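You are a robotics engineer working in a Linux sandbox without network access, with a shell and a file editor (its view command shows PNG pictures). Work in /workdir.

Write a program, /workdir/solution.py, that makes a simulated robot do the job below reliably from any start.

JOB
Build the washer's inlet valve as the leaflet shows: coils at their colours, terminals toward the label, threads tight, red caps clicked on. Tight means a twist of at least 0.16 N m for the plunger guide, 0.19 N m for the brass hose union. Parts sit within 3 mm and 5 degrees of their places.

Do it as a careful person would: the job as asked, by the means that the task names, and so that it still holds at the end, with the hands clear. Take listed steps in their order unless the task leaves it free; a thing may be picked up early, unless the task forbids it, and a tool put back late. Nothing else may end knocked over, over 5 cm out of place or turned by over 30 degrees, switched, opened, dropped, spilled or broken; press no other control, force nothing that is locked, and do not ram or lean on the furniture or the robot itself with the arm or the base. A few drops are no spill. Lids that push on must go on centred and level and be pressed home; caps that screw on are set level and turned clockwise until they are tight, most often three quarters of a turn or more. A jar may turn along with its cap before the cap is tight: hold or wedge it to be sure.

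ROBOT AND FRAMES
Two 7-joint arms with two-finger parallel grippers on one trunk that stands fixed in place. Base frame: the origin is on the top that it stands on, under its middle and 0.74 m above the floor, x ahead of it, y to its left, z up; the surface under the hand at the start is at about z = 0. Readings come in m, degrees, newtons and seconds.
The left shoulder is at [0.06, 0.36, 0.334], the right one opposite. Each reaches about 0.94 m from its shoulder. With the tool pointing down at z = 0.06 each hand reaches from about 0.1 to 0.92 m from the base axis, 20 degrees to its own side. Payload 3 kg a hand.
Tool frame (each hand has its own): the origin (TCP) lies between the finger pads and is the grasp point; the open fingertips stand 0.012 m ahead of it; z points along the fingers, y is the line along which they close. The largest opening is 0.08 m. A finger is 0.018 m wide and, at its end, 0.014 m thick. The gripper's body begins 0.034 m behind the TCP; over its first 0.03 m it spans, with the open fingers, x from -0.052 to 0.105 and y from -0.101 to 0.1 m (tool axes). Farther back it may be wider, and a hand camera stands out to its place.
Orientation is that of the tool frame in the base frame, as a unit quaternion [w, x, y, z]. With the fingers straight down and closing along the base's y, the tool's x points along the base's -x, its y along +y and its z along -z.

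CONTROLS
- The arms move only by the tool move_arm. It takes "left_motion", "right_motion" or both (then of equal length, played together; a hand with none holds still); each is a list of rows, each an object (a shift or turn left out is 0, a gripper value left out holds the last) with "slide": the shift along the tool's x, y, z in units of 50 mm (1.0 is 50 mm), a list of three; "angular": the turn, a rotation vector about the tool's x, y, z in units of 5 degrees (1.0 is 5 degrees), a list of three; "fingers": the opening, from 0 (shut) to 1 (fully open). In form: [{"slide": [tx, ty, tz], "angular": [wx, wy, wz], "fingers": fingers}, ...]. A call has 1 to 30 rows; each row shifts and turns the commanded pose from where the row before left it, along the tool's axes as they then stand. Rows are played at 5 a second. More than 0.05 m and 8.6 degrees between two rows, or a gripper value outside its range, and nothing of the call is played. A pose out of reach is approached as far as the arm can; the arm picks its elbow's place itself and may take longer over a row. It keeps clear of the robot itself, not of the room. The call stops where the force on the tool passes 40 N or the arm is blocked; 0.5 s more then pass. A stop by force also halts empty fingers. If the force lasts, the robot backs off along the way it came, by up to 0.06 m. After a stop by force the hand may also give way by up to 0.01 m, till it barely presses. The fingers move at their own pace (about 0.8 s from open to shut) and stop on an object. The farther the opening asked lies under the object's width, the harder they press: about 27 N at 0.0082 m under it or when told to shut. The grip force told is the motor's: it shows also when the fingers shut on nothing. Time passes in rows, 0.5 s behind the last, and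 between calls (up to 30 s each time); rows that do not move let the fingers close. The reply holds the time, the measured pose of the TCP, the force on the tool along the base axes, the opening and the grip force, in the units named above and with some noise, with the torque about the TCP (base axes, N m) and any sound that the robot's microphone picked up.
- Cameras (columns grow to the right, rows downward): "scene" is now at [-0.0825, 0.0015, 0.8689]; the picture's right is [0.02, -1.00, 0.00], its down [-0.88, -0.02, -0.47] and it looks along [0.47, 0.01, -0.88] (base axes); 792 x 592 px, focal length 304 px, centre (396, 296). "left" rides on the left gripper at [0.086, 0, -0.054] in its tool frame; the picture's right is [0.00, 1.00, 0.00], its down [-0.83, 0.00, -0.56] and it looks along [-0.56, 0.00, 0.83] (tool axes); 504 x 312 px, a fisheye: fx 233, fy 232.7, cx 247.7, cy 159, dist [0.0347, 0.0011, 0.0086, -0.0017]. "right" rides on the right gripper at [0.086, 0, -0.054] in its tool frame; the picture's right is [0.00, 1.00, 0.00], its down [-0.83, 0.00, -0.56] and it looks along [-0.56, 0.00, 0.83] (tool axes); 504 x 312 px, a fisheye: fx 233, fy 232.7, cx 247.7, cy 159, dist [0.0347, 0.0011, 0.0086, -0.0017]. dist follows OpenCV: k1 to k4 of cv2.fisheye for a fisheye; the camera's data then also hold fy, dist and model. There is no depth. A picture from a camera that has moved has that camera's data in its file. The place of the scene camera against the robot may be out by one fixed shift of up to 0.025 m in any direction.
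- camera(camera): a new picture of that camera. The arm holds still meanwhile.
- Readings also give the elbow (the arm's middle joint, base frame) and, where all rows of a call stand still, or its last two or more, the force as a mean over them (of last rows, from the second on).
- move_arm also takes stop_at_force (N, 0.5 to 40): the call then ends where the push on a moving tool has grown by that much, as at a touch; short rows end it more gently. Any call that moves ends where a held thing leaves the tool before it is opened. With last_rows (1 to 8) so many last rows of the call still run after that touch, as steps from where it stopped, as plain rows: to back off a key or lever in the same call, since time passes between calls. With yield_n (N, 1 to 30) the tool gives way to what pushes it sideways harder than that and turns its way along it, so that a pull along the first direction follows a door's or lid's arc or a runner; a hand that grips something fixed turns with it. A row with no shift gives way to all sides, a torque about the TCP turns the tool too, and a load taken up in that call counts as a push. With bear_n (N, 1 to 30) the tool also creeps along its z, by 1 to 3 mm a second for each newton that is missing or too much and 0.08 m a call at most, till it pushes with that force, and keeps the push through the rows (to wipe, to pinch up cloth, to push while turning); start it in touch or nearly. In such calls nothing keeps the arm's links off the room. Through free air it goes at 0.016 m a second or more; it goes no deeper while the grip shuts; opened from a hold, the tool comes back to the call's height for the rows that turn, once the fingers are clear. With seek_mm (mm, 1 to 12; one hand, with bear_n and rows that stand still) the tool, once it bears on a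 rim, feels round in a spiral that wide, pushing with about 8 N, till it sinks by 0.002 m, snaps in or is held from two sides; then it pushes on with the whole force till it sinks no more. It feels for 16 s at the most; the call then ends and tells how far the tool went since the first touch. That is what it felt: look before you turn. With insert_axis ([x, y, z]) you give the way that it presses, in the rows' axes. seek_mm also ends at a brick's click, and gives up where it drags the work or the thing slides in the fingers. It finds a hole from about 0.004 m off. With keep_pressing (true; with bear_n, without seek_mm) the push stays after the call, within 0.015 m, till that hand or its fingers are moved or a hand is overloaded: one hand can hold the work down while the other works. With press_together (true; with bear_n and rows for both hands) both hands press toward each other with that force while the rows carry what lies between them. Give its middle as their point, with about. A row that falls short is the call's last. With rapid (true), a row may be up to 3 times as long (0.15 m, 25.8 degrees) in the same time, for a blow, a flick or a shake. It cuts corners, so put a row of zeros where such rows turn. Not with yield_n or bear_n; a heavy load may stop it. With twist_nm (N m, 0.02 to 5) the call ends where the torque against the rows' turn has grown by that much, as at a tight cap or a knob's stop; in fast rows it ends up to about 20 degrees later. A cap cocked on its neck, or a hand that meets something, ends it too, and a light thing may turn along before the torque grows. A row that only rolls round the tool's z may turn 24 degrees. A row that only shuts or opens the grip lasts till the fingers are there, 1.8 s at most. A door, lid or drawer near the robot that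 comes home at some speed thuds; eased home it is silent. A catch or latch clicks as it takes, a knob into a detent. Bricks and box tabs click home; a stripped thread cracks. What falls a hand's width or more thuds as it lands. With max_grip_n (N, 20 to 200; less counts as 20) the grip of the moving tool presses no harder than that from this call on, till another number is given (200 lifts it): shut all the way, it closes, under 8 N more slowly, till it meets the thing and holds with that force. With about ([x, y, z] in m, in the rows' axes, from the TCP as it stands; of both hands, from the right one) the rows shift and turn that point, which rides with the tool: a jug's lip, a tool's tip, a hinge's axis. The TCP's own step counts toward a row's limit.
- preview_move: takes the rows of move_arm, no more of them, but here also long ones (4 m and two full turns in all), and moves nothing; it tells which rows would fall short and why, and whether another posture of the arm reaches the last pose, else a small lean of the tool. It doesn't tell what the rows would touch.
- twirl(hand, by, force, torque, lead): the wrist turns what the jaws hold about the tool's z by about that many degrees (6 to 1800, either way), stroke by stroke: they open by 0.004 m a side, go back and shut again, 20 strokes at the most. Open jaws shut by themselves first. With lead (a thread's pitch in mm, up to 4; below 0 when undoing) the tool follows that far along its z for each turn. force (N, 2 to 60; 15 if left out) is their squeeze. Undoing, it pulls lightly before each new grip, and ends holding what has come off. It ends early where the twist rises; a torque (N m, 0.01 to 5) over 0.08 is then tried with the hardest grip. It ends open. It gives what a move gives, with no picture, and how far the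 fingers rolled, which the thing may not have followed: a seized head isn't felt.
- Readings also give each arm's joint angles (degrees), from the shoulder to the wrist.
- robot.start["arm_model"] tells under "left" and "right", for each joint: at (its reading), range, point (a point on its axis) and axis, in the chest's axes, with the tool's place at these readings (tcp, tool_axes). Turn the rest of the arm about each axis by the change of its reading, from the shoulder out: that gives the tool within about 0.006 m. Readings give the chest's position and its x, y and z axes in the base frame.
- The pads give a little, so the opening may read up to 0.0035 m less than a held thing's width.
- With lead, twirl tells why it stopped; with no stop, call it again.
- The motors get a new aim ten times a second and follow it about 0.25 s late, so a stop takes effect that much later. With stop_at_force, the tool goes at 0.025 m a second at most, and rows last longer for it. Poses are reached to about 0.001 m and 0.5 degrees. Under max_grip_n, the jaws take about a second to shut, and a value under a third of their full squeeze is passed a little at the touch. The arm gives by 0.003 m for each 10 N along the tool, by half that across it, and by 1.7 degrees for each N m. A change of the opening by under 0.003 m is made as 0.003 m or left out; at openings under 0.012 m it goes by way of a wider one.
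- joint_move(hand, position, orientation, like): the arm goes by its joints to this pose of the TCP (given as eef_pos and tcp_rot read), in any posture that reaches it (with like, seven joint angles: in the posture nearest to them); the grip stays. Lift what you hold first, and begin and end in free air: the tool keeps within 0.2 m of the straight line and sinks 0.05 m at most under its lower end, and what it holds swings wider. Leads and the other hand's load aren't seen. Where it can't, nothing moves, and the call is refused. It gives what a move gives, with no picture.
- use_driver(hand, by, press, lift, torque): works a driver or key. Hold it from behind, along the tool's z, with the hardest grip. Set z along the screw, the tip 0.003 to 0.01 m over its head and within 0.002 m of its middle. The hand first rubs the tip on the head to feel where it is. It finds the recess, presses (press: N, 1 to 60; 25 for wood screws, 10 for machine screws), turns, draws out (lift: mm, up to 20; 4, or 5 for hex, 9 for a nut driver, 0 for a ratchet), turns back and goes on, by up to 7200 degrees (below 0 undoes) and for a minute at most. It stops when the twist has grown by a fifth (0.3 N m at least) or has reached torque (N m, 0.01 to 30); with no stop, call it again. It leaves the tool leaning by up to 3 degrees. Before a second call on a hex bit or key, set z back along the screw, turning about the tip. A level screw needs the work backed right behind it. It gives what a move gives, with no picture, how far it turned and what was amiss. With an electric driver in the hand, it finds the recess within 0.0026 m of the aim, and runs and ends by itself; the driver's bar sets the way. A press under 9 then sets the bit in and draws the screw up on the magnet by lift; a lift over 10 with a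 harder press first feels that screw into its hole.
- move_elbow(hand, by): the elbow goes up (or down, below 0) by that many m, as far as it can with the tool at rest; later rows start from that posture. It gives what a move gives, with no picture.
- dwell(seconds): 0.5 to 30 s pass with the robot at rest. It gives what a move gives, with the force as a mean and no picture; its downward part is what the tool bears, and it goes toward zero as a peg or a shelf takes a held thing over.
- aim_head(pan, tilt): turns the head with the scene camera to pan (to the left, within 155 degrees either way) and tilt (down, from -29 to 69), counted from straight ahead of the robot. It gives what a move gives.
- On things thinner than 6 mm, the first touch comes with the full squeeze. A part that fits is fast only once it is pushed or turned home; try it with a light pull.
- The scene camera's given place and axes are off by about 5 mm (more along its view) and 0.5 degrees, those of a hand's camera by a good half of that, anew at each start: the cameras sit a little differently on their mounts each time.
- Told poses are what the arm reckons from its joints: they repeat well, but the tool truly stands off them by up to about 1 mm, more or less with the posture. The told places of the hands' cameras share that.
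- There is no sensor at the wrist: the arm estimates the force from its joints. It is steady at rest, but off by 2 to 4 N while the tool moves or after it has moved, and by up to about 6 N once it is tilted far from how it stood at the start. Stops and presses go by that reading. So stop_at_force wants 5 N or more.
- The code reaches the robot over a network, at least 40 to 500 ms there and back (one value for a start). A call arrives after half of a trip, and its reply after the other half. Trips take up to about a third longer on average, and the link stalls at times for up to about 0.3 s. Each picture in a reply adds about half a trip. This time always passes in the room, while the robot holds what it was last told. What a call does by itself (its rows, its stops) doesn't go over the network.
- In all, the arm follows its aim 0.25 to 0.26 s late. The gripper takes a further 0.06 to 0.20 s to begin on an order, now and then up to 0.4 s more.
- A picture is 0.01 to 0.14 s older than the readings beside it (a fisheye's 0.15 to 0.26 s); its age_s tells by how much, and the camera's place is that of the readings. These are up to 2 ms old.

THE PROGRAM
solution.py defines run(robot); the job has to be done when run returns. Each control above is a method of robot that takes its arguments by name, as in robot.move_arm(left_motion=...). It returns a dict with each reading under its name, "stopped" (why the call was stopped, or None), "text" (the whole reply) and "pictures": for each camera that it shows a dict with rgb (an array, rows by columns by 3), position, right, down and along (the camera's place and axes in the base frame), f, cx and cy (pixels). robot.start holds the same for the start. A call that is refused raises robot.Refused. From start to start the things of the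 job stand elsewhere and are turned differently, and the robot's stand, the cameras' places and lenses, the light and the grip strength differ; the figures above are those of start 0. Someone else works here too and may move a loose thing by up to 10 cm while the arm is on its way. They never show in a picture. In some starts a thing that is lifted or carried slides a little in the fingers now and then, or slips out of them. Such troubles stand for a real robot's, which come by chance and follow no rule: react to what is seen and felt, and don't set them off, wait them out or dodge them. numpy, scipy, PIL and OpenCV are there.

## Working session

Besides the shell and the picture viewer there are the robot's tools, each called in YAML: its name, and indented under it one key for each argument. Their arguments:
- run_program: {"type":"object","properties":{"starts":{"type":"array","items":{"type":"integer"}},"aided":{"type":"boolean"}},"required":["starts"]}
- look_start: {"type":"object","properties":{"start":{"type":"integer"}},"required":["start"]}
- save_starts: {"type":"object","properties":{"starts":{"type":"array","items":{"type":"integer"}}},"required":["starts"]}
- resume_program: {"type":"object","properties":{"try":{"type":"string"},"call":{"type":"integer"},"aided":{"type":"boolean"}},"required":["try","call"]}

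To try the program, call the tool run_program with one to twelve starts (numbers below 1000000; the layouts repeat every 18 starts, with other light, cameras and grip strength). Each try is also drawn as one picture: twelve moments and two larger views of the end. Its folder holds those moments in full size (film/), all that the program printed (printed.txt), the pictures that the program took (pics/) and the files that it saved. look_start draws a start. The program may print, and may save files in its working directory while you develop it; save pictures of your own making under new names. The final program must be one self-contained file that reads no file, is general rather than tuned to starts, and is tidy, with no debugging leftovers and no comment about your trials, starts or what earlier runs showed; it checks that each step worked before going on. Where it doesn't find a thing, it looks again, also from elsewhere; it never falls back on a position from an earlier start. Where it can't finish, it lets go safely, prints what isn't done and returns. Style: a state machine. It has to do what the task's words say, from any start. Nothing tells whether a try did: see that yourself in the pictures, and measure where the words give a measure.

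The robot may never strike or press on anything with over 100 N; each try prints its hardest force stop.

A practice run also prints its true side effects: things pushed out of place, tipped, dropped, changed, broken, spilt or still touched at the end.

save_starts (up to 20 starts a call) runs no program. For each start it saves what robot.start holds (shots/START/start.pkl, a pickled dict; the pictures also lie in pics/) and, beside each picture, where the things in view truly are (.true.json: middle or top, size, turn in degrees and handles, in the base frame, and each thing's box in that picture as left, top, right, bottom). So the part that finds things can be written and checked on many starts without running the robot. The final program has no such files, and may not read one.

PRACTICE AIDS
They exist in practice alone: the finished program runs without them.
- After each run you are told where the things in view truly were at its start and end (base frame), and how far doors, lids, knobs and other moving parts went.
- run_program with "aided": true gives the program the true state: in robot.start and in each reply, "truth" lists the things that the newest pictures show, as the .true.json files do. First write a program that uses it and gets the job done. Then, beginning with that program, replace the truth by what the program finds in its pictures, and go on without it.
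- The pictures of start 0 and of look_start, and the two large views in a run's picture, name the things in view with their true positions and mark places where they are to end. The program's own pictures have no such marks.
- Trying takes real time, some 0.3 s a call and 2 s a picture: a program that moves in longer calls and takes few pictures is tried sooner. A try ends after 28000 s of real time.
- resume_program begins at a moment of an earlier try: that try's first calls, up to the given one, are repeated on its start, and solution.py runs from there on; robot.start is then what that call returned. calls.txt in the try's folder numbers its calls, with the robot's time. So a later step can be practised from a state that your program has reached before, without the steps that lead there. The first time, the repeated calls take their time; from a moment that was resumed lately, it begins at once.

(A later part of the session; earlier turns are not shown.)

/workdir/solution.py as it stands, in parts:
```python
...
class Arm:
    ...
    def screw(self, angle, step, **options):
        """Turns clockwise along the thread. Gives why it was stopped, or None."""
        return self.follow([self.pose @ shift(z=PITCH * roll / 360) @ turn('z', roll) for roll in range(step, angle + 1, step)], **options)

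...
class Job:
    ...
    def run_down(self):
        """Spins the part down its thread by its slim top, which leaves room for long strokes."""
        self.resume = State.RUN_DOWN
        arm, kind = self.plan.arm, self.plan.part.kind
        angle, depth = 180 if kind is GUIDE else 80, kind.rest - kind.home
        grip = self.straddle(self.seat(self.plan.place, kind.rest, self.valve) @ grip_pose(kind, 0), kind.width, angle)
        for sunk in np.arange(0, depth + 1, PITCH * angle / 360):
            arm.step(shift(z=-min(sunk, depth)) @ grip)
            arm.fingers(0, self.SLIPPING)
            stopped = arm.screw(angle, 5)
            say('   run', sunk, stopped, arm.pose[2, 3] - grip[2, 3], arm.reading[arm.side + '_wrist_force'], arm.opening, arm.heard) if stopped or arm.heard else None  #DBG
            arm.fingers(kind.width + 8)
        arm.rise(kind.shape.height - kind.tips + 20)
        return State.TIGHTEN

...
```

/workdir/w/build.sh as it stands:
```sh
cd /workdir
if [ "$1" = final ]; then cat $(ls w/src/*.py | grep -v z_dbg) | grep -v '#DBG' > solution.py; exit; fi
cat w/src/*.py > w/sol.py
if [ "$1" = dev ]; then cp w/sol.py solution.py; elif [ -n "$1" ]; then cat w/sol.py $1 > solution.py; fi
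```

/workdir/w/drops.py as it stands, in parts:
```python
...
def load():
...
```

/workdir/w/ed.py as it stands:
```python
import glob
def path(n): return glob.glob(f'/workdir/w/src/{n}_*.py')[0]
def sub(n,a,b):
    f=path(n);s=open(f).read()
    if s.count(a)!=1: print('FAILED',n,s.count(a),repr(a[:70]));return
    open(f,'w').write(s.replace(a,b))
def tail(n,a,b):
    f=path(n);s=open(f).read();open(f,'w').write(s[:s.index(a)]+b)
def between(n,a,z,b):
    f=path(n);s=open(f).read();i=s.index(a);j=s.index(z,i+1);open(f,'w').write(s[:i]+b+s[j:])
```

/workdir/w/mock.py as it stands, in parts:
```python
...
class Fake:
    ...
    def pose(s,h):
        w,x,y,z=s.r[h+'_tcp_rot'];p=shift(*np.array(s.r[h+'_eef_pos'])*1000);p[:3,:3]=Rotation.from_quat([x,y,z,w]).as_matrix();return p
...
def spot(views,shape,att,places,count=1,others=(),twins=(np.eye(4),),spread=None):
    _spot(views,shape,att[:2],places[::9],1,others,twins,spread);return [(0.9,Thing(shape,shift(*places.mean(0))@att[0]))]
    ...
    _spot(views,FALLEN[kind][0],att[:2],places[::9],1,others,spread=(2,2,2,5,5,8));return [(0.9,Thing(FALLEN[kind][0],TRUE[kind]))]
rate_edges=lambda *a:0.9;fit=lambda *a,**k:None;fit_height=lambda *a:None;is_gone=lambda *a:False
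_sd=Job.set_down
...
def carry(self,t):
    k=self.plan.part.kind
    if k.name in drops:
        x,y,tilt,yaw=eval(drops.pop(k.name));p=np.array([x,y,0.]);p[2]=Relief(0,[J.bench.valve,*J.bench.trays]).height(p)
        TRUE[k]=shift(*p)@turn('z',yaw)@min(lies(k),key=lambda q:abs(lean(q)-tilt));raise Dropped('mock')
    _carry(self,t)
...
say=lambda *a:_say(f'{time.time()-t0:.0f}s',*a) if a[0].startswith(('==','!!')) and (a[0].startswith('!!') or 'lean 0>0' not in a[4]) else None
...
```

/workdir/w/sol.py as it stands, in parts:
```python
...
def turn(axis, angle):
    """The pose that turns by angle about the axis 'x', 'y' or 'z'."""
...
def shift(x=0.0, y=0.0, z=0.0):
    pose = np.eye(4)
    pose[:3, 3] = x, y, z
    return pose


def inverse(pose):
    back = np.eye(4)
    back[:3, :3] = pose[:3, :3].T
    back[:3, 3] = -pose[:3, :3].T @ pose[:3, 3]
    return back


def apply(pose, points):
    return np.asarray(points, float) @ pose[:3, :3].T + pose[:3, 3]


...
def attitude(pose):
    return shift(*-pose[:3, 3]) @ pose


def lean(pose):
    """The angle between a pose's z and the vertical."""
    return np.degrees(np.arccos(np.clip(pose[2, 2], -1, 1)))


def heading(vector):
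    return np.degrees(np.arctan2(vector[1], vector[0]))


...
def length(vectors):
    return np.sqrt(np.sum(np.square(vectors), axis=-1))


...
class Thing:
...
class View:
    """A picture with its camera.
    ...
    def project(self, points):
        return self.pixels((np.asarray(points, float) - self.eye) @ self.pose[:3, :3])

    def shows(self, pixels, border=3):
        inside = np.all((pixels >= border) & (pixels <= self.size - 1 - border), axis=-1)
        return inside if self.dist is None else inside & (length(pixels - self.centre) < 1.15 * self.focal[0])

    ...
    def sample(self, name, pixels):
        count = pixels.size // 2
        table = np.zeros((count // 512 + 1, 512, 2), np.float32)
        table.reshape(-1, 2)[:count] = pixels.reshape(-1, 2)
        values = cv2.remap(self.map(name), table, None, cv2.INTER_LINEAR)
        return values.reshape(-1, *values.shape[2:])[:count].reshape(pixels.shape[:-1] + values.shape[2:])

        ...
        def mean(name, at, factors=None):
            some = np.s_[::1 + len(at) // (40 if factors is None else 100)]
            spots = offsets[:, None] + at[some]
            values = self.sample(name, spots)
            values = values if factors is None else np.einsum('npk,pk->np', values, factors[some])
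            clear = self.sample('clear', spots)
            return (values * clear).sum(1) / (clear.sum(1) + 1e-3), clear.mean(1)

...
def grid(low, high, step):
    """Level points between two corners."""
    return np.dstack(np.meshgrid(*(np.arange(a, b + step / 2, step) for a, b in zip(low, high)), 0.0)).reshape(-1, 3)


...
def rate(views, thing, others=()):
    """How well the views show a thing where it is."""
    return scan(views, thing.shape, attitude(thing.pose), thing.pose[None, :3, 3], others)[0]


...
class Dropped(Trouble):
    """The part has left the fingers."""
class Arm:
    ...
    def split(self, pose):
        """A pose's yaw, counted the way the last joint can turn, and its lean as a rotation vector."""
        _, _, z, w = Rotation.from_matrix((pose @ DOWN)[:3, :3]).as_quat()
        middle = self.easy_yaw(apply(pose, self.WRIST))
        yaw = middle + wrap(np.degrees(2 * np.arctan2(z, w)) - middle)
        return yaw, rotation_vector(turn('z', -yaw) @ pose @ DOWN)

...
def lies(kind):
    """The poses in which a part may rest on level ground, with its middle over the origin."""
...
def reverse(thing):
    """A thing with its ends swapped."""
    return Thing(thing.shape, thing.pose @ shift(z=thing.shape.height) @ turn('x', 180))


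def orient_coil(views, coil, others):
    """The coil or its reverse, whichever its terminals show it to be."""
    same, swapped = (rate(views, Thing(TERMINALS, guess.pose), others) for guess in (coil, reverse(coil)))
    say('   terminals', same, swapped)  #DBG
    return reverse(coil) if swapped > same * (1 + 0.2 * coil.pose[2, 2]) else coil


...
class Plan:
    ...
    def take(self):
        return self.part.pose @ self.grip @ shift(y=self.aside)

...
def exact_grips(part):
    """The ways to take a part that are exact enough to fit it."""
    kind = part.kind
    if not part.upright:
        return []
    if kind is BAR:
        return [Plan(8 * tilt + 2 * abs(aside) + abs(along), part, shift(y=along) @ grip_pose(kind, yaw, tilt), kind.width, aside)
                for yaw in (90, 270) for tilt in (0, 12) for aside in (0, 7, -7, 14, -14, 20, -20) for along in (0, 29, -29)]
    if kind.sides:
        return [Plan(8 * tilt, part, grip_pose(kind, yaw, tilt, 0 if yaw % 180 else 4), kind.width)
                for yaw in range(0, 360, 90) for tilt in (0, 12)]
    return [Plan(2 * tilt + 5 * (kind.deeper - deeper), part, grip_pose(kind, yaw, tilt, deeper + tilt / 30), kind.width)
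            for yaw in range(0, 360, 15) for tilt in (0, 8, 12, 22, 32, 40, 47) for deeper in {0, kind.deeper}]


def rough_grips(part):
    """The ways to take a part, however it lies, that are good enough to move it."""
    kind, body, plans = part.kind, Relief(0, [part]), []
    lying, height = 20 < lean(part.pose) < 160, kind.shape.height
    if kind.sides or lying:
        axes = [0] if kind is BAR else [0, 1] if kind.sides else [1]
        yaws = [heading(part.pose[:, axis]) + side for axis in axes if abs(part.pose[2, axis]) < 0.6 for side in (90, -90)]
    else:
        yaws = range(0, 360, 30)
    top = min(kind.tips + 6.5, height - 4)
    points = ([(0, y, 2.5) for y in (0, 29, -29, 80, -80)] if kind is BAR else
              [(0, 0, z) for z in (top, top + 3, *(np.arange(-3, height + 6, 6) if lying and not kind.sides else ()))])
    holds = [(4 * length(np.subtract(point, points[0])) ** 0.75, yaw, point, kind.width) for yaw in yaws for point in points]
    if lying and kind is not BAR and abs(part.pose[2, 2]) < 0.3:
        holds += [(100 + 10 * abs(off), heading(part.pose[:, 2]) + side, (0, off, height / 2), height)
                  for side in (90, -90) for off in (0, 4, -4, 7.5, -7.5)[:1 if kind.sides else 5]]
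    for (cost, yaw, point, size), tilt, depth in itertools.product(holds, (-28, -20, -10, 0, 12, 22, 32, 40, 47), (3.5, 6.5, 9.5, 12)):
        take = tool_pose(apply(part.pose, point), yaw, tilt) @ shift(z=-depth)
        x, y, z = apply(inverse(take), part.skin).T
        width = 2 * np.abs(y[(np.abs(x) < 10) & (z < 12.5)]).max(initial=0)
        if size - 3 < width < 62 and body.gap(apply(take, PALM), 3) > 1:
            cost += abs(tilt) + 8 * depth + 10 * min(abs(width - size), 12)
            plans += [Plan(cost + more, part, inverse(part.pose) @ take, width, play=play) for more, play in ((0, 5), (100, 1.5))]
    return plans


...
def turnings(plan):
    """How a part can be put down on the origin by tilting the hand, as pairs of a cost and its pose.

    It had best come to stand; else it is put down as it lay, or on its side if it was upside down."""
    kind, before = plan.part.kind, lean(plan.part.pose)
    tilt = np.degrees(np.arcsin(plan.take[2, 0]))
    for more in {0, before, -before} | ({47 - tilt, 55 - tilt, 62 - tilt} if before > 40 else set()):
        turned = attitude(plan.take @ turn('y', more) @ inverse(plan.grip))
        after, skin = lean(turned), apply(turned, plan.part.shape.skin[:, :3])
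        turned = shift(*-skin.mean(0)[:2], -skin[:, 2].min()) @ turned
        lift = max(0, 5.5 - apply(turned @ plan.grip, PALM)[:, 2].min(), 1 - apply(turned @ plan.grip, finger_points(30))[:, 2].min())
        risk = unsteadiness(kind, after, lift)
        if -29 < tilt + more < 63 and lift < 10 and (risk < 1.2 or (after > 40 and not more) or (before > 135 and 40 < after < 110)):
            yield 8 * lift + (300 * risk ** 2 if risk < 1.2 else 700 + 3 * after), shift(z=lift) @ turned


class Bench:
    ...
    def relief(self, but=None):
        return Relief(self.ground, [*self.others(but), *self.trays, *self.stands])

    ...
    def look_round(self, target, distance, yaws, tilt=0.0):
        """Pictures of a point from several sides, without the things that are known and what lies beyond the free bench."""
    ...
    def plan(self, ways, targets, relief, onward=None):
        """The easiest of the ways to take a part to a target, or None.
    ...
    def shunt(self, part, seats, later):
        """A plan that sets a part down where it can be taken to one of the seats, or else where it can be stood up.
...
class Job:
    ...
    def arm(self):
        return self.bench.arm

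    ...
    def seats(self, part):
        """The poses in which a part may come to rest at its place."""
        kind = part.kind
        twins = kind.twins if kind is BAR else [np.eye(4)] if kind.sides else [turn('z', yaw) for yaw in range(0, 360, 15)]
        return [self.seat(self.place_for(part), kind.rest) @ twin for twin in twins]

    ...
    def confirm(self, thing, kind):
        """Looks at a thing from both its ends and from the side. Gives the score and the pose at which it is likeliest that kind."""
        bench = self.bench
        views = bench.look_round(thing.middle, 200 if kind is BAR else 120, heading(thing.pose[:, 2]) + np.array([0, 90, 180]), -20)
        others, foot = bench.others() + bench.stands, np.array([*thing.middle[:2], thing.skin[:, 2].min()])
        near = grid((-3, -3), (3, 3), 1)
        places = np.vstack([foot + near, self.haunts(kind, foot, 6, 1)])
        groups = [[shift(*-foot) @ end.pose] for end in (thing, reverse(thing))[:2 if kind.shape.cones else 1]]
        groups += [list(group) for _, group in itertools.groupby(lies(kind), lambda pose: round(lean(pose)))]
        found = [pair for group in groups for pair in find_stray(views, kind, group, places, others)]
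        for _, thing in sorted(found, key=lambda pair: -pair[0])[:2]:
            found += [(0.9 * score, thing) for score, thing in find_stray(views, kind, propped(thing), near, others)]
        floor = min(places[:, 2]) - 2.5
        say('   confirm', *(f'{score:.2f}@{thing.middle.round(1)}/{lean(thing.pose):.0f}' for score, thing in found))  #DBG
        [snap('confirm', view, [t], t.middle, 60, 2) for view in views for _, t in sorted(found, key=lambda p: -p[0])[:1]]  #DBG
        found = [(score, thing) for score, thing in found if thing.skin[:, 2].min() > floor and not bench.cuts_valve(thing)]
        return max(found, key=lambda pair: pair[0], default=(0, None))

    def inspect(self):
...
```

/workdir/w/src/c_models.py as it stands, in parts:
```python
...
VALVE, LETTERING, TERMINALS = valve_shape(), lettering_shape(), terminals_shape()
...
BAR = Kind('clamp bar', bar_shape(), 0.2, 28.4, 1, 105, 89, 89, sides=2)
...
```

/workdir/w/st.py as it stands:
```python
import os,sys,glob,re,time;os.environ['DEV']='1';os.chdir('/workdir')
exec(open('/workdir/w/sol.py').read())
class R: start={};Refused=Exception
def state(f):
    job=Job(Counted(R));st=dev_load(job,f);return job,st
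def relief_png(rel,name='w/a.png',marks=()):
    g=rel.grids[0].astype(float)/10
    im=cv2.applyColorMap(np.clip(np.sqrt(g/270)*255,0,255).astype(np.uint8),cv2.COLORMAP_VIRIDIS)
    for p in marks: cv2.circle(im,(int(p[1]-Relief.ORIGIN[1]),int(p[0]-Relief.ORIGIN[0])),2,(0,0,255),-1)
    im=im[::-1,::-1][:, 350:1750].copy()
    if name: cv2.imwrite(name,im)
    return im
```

View /workdir/w/a.png

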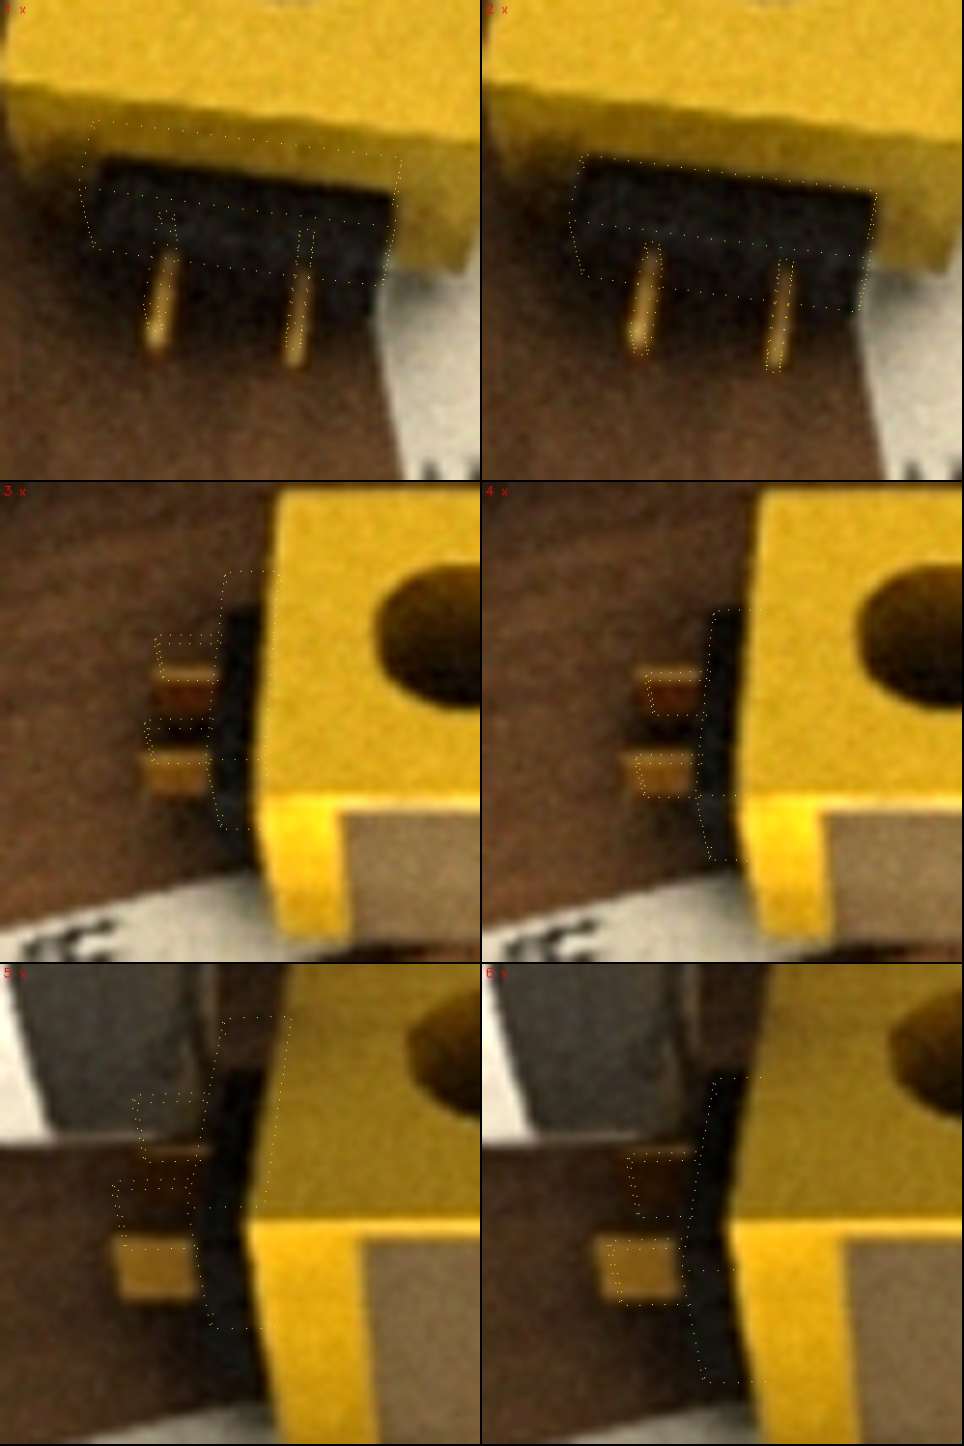

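```bash
cd /workdir/w; cp src_056/c_models.py src/; python3 - <<'E'
from ed import *
sub('g','''def orient_coil(views, coil, others):
    """The coil or its reverse, whichever its terminals show it to be."""
    same, swapped = (rate(views, Thing(TERMINALS, guess.pose), others) for guess in (coil, reverse(coil)))
    say('   terminals', same, swapped)  #DBG
    return reverse(coil) if swapped > same * (1 + 0.2 * coil.pose[2, 2]) else coil
''','''def orient_coil(views, coil):
    """The coil or its reverse. The ends look the same, but the black terminal block sits nearer the top."""
    facing = [view for view in views if apply(inverse(coil.pose), view.eye)[0] < -60]
    bands = (apply(coil.pose, [(-18, y, z) for y in range(-8, 9, 2)]) for z in (19, 7))
    upper, lower = (sum(view.sample(coil.shape.paints[0], view.project(band)).mean() for view in facing) for band in bands)
    say('   terminals', len(facing), upper, lower)  #DBG
    return reverse(coil) if upper > lower + 0.3 else coil
''')
sub('i','''heading(thing.pose[:, 2]) + np.array([0, 90, 180]), -20)''','''heading(thing.pose[:, 0 if kind.sides else 1]) + np.array([-90, 0, 90]), -20)''')
sub('i','''        views = bench.look_round(thing.middle, 200 if kind is BAR else 120, heading(thing.pose[:, 0 if kind.sides else 1]) + np.array([-90, 0, 90]), -20)
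''','''        yaws = heading(thing.pose[:, 0 if kind.sides else 1]) + np.array([-90, 0, 90])
        views = bench.look_round(thing.middle, 200 if kind is BAR else 120, yaws, -20)
''')
sub('i','''        return max(found, key=lambda pair: pair[0], default=(0, None))
''','''        score, thing = max(found, key=lambda pair: pair[0], default=(0, None))
        return score, orient_coil(views, thing) if thing and kind.sides == 4 else thing
''')
sub('h','''        after, skin = lean(turned), apply(turned, plan.part.shape.skin[:, :3])
''','''        if kind.sides == 4 and turned[2, 0] > 0.5:      # a coil would come down on its terminals
            continue
        after, skin = lean(turned), apply(turned, plan.part.shape.skin[:, :3])
''')
sub('h','''    points = ([(0, y, 2.5) for y in (0, 29, -29, 80, -80)] if kind is BAR else
              [(0, 0, z) for z in (top, top + 3, *(np.arange(-3, height + 6, 6) if lying and not kind.sides else ()))])
''','''    heights = np.arange(-3, height + 6, 6) if lying and not kind.sides else [height / 2] * (lean(part.pose) > 20)
    points = [(0, y, 2.5) for y in (0, 29, -29, 80, -80)] if kind is BAR else [(0, 0, z) for z in (top, top + 3, *heights)]
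''')
E
bash build.sh; cd ..; cat > w/t53.py <<'E'
exec(open('/workdir/w/st.py').read())
import json
R_='runs/056_start70/'
job,st=state(R_+'st_585.pkl');b=job.bench;arm=b.arms[0]
def view(f):
    p=json.load(open(f));p['rgb']=cv2.imread(f[:-4]+'png')[...,::-1].copy();return View(p,arm.mount,arm.white)
j2,_=state(R_+'st_504.pkl')
def part(j,name): return [p for p in j.bench.loose if p.kind.name==name][0]
for f in sorted(glob.glob(R_+'pics/*_right.json')):
    n=int(f.split('/')[-1][:3])
    if n>655: break
    v=view(f)
    for p,lo,hi in ((part(j2,"yellow coil"),0,566),(part(j2,"green coil"),0,602),(part(j2,"blue coil"),0,625),(part(job,"yellow coil"),575,650)):
        e=apply(inverse(p.pose),v.eye)
        if lo<=n<=hi and e[0]<-60 and length(e)<260 and v.shows(v.project(p.middle),25):
            t=spot([v],p.shape.bare,[turn('z',a)@attitude(p.pose) for a in (-8,0,8)],p.pose[:3,3]+grid((-5,-5),(5,5),1),1)
            if not t or t[0][0]<0.4: continue
            print(n,p.kind.name,lo,e.round(),end=' ');orient_coil([v],Thing(p.shape,t[0][1].pose))
E
python3 w/t53.py; (DEV=1 timeout 250 python3 w/mock.py runs/056_start70/st_504.pkl "yellow coil:287,-602,180,20" 2>&1 | cut -c1-220 | head -8)
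```

```text
57 green coil 0 [-81.  24. 178.]    terminals 1 0.60 0.00
57 blue coil 0 [-157.   35.  178.]    terminals 1 0.04 0.00
60 yellow coil 0 [-153.  -11.  178.]    terminals 1 0.00 0.00
60 blue coil 0 [-75.  18. 178.]    terminals 1 0.35 0.00
64 yellow coil 0 [-68.  -5. 178.]    terminals 1 0.28 0.00
279 yellow coil 0 [-175.   86.  160.]    terminals 1 0.00 0.00
380 yellow coil 0 [-70. 145. 148.]    terminals 1 0.30 0.00
472 yellow coil 0 [-157.  -40.  148.]    terminals 1 0.00 0.00
472 blue coil 0 [-87.  -8. 148.]    terminals 1 0.01 0.00
476 blue coil 0 [-87.  -8.  97.]    terminals 1 0.00 0.00
479 blue coil 0 [-87.  -7. 122.]    terminals 1 0.00 0.00
586 yellow coil 575 [-64.  -7. 123.]    terminals 1 1.00 0.00
598 blue coil 0 [-74. -75. 139.]    terminals 1 0.11 0.06
602 blue coil 0 [-87. -72.  95.]    terminals 1 0.00 0.00
605 blue coil 0 [-87. -72. 118.]    terminals 1 0.00 0.02
INSERT: mock
1s !! INSERT: mock
Traceback (most recent call last):
  File "/workdir/w/mock.py", line 53, in <module>
    J.run()
    ~~~~~^^
  File "<string>", line 1550, in run
  File "<string>", line 1695, in choose
```

```bash
cd /workdir/w; python3 - <<'E'
from ed import *
sub('g','''    facing = [view for view in views if apply(inverse(coil.pose), view.eye)[0] < -60]
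    bands = (apply(coil.pose, [(-18, y, z) for y in range(-8, 9, 2)]) for z in (19, 7))
    upper, lower = (sum(view.sample(coil.shape.paints[0], view.project(band)).mean() for view in facing) for band in bands)
    say('   terminals', len(facing), upper, lower)  #DBG
    return reverse(coil) if upper > lower + 0.3 else coil
''','''    face, colour = coil.pose @ shift(-18, 0, 13), coil.shape.paints[0]
    facing = [view for view in views if apply(inverse(face), view.eye)[0] < -0.35 * length(view.eye - face[:3, 3])]
    bands = (apply(face, [(0, y, z) for y in range(-8, 9, 2)]) for z in (5, -5))
    upper, lower = (max((view.sample(colour, view.project(band)).mean() for view in facing), default=0) for band in bands)
    say('   terminals', len(facing), upper, lower)  #DBG
    return reverse(coil) if upper > lower + 0.45 else coil
''')
E
bash build.sh; cd ..; python3 w/t53.py;  (DEV=1 timeout 250 python3 w/mock.py runs/056_start70/st_504.pkl "yellow coil:287,-602,180,20" 2>&1 | cut -c1-220 | tail -8)
```

```text
57 green coil 0 [-81.  24. 178.]    terminals 1 0.29 0.00
57 blue coil 0 [-157.   35.  178.]    terminals 1 0.00 0.00
60 yellow coil 0 [-153.  -11.  178.]    terminals 1 0.00 0.00
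60 blue coil 0 [-75.  18. 178.]    terminals 0 0 0
64 yellow coil 0 [-68.  -5. 178.]    terminals 0 0 0
279 yellow coil 0 [-175.   86.  160.]    terminals 1 0.00 0.00
380 yellow coil 0 [-70. 145. 148.]    terminals 0 0 0
472 yellow coil 0 [-157.  -40.  148.]    terminals 1 0.00 0.00
472 blue coil 0 [-87.  -8. 148.]    terminals 1 0.00 0.00
476 blue coil 0 [-87.  -8.  97.]    terminals 1 0.00 0.00
479 blue coil 0 [-87.  -7. 122.]    terminals 1 0.00 0.00
586 yellow coil 575 [-64.  -7. 123.]    terminals 1 1.00 0.00
598 blue coil 0 [-74. -75. 139.]    terminals 0 0 0
602 blue coil 0 [-87. -72.  95.]    terminals 1 0.00 0.00
605 blue coil 0 [-87. -72. 118.]    terminals 1 0.00 0.01
    ~~~~~^^
  File "<string>", line 1551, in run
  File "<string>", line 1696, in choose
  File "<string>", line 1677, in next_plan
  File "<string>", line 1451, in fitting
  File "<string>", line 1218, in fitting_grips
  File "<string>", line 1200, in rough_grips
TypeError: can't multiply sequence by non-int of type 'numpy.bool'
```

```bash
cd /workdir/w; python3 - <<'E'
from ed import *
sub('h',"[height / 2] * (lean(part.pose) > 20)","[height / 2] if lean(part.pose) > 20 else []")
E
python3 - <<'E'
s=open('/workdir/w/mock.py').read()
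s=s.replace("raise Dropped('mock')","TRUE[k]=reverse(Thing(k.shape,shift(*p)@turn('z',yaw))).pose if tilt==180 and k.sides else shift(*p)@turn('z',yaw)@(lies(k)[-1] if tilt==91 else reverse(Thing(k.shape,lies(k)[-1])).pose) if tilt in (91,92) else TRUE[k];raise Dropped('mock')").replace("rate_edges=lambda","orient_coil=lambda v,c:c;rate_edges=lambda")
open('/workdir/w/mock.py','w').write(s)
E
bash build.sh; cd ..; for a in 287,-602,180,20 200,-500,91,100 200,-450,92,-50; do (DEV=1 timeout 280 python3 w/mock.py runs/056_start70/st_504.pkl "yellow coil:$a" > /tmp/m_$a.txt 2>&1 &) ; done; sleep 100; cut -c1-220 /tmp/m_*.txt
```

```text
INSERT: mock
2s !! INSERT: mock
16s == [562] yellow coil t0 right cost 1160 at [ 287.  -602.    37.4] lean 180>105 yaw 20>-0 tilt -28>47 aside 0 to [ 179.7 -539.2   24.1] q3 0.70
48s == [625] yellow coil t0 right cost 1158 at [ 179.7 -539.2   24.1] lean 105>105 yaw -0>-0 tilt 47>47 aside 0 to [ 179.6 -739.2   28.1] q3 0.70
73s == [664] yellow coil t0 right cost 279 at [ 179.6 -739.2   28.1] lean 105>23 yaw -0>-0 tilt -20>62 aside 0 to [ 184.7 -719.2   11. ] q3 0.70
The inlet valve is built.
```

```bash
cd /workdir; sleep 45; tail -n 20 /tmp/m_*.txt | cut -c1-220; ps aux | grep mock | head -5 | cut -c1-150; nproc
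```

```text
==> /tmp/m_200,-450,92,-50.txt <==

==> /tmp/m_200,-500,91,100.txt <==

==> /tmp/m_287,-602,180,20.txt <==
INSERT: mock
2s !! INSERT: mock
16s == [562] yellow coil t0 right cost 1160 at [ 287.  -602.    37.4] lean 180>105 yaw 20>-0 tilt -28>47 aside 0 to [ 179.7 -539.2   24.1] q3 0.70
48s == [625] yellow coil t0 right cost 1158 at [ 179.7 -539.2   24.1] lean 105>105 yaw -0>-0 tilt 47>47 aside 0 to [ 179.6 -739.2   28.1] q3 0.70
73s == [664] yellow coil t0 right cost 279 at [ 179.6 -739.2   28.1] lean 105>23 yaw -0>-0 tilt -20>62 aside 0 to [ 184.7 -719.2   11. ] q3 0.70
The inlet valve is built.
agent     3312  0.0  0.0   7696  3252 ?        S    13:12   0:00 timeout 280 python3 w/mock.py runs/056_start70/st_504.pkl yellow coil:200,-500,91,100
agent     3314  0.0  0.0   7696  3272 ?        S    13:12   0:00 timeout 280 python3 w/mock.py runs/056_start70/st_504.pkl yellow coil:200,-450,92,-50
agent     3349  0.0  0.0   4320  2680 ?        S    13:15   0:00 grep mock
2
```

```bash
pkill -f mock.py; cd /workdir/w; python3 - <<'E'
from ed import *
sub('h','''    heights = np.arange(-3, height + 6, 6) if lying and not kind.sides else [height / 2] if lean(part.pose) > 20 else []
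    points = [(0, y, 2.5) for y in (0, 29, -29, 80, -80)] if kind is BAR else [(0, 0, z) for z in (top, top + 3, *heights)]
''','''    if kind is BAR:
        points = [(0, y, 2.5) for y in (0, 29, -29, 80, -80)]
    elif kind.sides and lean(part.pose) > 20:
        points = [(0, side * part.pose[2, 1], z) for side in (0, 15, 18) for z in (height / 2, top)]
    else:
        points = [(0, 0, z) for z in (top, top + 3, *(np.arange(-3, height + 6, 6) if lying else ()))]
''')
sub('h',"[(0, side * part.pose[2, 1], z) for side in (0, 15, 18) for z in (height / 2, top)]","list(dict.fromkeys((0, up * round(part.pose[2, 1]), z) for up in (0, 15, 18) for z in (height / 2, top)))")
E
bash build.sh; cd ..; cat > w/t54.py <<'E'
exec(open('/workdir/w/st.py').read())
job,st=state('runs/056_start70/st_504.pkl');b=job.bench
part=[p for p in b.loose if p.kind.name=='yellow coil'][0];k=part.kind
for name,T in (('metal',lies(k)[-1]),('metal2',reverse(Thing(k.shape,lies(k)[-1])).pose),('back',[q for q in lies(k) if q[2,0]<-.9][0])):
    part.pose=shift(200,-480,0)@turn('z',float(sys.argv[1]))@T;t0=time.time()
    ways=rough_grips(part);r=[w for w in ways if any(lean(t)<40 for _,t in turnings(w))]
    print(name,len(ways),len(r),sorted({round(w.width) for w in r}),flush=True)
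    p=b.shunt(part,job.seats(part),b.relief(part))
    print(p and (round(p.cost),p.width,round(lean(p.target)),np.degrees(np.arcsin([p.take[2,0],(p.target@p.grip)[2,0]])),p.grip[:3,3],p.overlap),time.time()-t0,flush=True)
E
timeout 200 python3 w/t54.py 30 & timeout 200 python3 w/t54.py 150; wait
```

```text
metal 670 150 [36, 46]
metal 766 160 [36, 46, 62]
(1143, np.float64(36.00000000000007), 90, array([32., 32.]), array([ 0. , 23.5, 25.4]), np.float64(7.619677056932819)) 4.3449866771698
metal2 694 130 [36, 46, 62]
(1226, np.float64(26.000000000000057), 90, array([40., 40.]), array([-2.2,  2.7, 13. ]), np.float64(33.85897695049934)) 18.505075454711914
metal2 678 158 [36, 46, 62]
(1241, np.float64(36.00000000000008), 90, array([40., 40.]), array([  0. , -27.2,   5.3]), np.float64(8.356238925925041)) 28.400436401367188
back 432 72 [36]
(1190, np.float64(26.000000000000114), 90, array([40., 40.]), array([-2.2, -2.7, 13. ]), np.float64(33.858976950499304)) 14.604762554168701
back 432 72 [36]
(1286, np.float64(26.000000000000057), 90, array([32., 32.]), array([-3. , -1.9, 13. ]), np.float64(33.83421811816308)) 9.022112131118774
(1139, np.float64(36.000000000000114), 90, array([32., 32.]), array([-3. ,  0. , 11.1]), np.float64(31.714541061230236)) 9.681143760681152
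```

```bash
cd /workdir; rm /tmp/m_*; for a in 200,-500,91,100 200,-450,90,-50; do (DEV=1 timeout 200 python3 -u w/mock.py runs/056_start70/st_504.pkl "yellow coil:$a" > /tmp/m_$a.txt 2>&1 &) ; done; bash w/build.sh final; wc solution.py; python3 -m pyflakes solution.py 2>&1 | head; grep -n "say(\|snap(\|dev_\|six(\|DBG\|Counted\|open(" solution.py; awk 'length>140' solution.py | wc -l; python3 - <<'E'
import ast,collections,re
s=open('/workdir/solution.py').read();t=ast.parse(s)
names=collections.Counter(re.findall(r'[A-Za-z_]\w*',s))
print([n.name for n in ast.walk(t) if isinstance(n,(ast.FunctionDef,ast.ClassDef)) and names[n.name]<2])
print([k for k,v in names.items() if v==1 and k.isupper()])
for f in ast.walk(t):
    if isinstance(f,ast.FunctionDef):
        st={n.id for n in ast.walk(f) if isinstance(n,ast.Name) and isinstance(n.ctx,ast.Store)}|{a.arg for a in f.args.args}
        ld={n.id for n in ast.walk(f) if isinstance(n,ast.Name) and isinstance(n.ctx,ast.Load)}
        if st-ld-{'_','self','cls'}: print(f.name,st-ld)
import builtins
defined={n.id for n in ast.walk(t) if isinstance(n,ast.Name) and isinstance(n.ctx,ast.Store)}|{n.name for n in ast.walk(t) if isinstance(n,(ast.FunctionDef,ast.ClassDef,ast.ExceptHandler))}|{n.arg for n in ast.walk(t) if isinstance(n,ast.arg)}|{(a.asname or a.name) for n in ast.walk(t) if isinstance(n,(ast.Import,ast.ImportFrom)) for a in n.names}|set(dir(builtins))
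print({n.id for n in ast.walk(t) if isinstance(n,ast.Name)}-defined)
E
sleep 75; tail -n 20 /tmp/m_*.txt | cut -c1-200
```

```text
  2045  12842 104083 solution.py
python3.13: No module named pyflakes
2
['survey', 'choose', 'search', 'inspect', 'locate', 'grasp', 'set_down', 'check', 'run_down', 'tighten', 'recover', 'finish']
['CV_32F', 'INTER_LINEAR', 'MORPH_CROSS', 'MORPH_OPEN', 'CC_STAT_AREA', 'DIST_L2', 'N']
run_down {'stopped'}
set()
==> /tmp/m_200,-450,90,-50.txt <==
INSERT: mock
1s !! INSERT: mock
12s == [586] yellow coil t0 right cost 1268 at [ 191.6 -440.    18. ] lean 90>90 yaw -50>-60 tilt 47>47 aside 0 to [ 158.4 -527.6   18. ] q3 0.70
25s == [627] yellow coil t0 right cost 314 at [ 158.4 -527.6   18. ] lean 90>7 yaw 120>120 tilt -28>55 aside 0 to [ 427.5 -123.1    2.2] q3 0.70
The inlet valve is built.

==> /tmp/m_200,-500,91,100.txt <==
INSERT: mock
1s !! INSERT: mock
14s == [586] yellow coil t0 right cost 1195 at [ 187.2 -493.1   18. ] lean 90>90 yaw -2>-34 tilt 32>32 aside 0 to [ 197.5 -506.6   18. ] q3 0.70
31s == [626] yellow coil t0 right cost 298 at [ 197.5 -506.6   18. ] lean 90>7 yaw 146>120 tilt -28>55 aside 0 to [ 409.7 -114.8    2.2] q3 0.70
The inlet valve is built.
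```

```bash
cd /workdir/w; python3 - <<'E'
from ed import *
sub('i',"""            stopped = arm.screw(angle, 5)
            say('   run', sunk, stopped, arm.pose[2, 3] - grip[2, 3], arm.reading[arm.side + '_wrist_force'], arm.opening, arm.heard) if stopped or arm.heard else None  #DBG""",
"""            arm.screw(angle, 5)
            say('   run', sunk, arm.reading['stopped'], arm.pose[2, 3] - grip[2, 3], arm.reading[arm.side + '_wrist_force'], arm.opening, arm.heard) if arm.reading['stopped'] or arm.heard else None  #DBG""")
E
cd ..; for f in runs/0{4,5}*/log.txt; do awk -v f=$f '/^==/{k=$3" "$4} /^!!.*(slipped|not in the fingers)/{print f,k}' $f; done | awk '{print $2,($3 ~ /^t[0-9]/ ? "" : $3)}' | sort | uniq -c; ls -d runs/0{4,5}*/ | wc -l; grep -c "search clamp bar" runs/0*/log.txt | grep -v ':0'; awk 'length>135' solution.py
```

```text
      1 blue coil
      2 clamp bar
     14 diaphragm 
      2 green coil
      1 plunger 
      1 plunger guide
      1 red cap
      1 yellow coil
62
runs/049_start14/log.txt:2
runs/056_start64/log.txt:5
runs/056_start68/log.txt:1
        if any(np.abs(pose - other)[:3, :3].max() < 0.15 and apart(pose, other) < 12 + 1.2 * (180 - lean(other)) for other in self.barred):
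        return self.follow([self.pose @ shift(z=PITCH * roll / 360) @ turn('z', roll) for roll in range(step, angle + 1, step)], **options)
        found += spot(views, kind.shape if standing else FALLEN[kind][0], list(group), places, count, others, spread=(2, 2, 2, 5, 5, 8))
    return [shift(z=abs(tilt) * thing.shape.height / 120) @ middle @ nudge([0, 0, 0, *tilt * turn('z', yaw)[:3, 0]]) @ inverse(middle) @ thing.pose
    return [Plan(2 * np.hypot(x, y) + tilt, part, inverse(part.pose) @ tool_pose(top, yaw + turned, tilt) @ shift(x, y, -12), 0, play=0)
        return np.mean(np.any([np.all((skin > box[:, 0] + 1.5) & (skin < box[:, 1] - 1.5), axis=1) for box in VALVE.boxes], axis=0)) > 0.15
            found = [thing for score, thing in found if score > 0.15 and sum(length(thing.middle - point) < 10 for point in self.mirages) < 3]
```

```bash
cd /workdir; pkill -f mock.py; bash w/build.sh dev; python3 -m py_compile solution.py && echo ok
```

```text
ok
```

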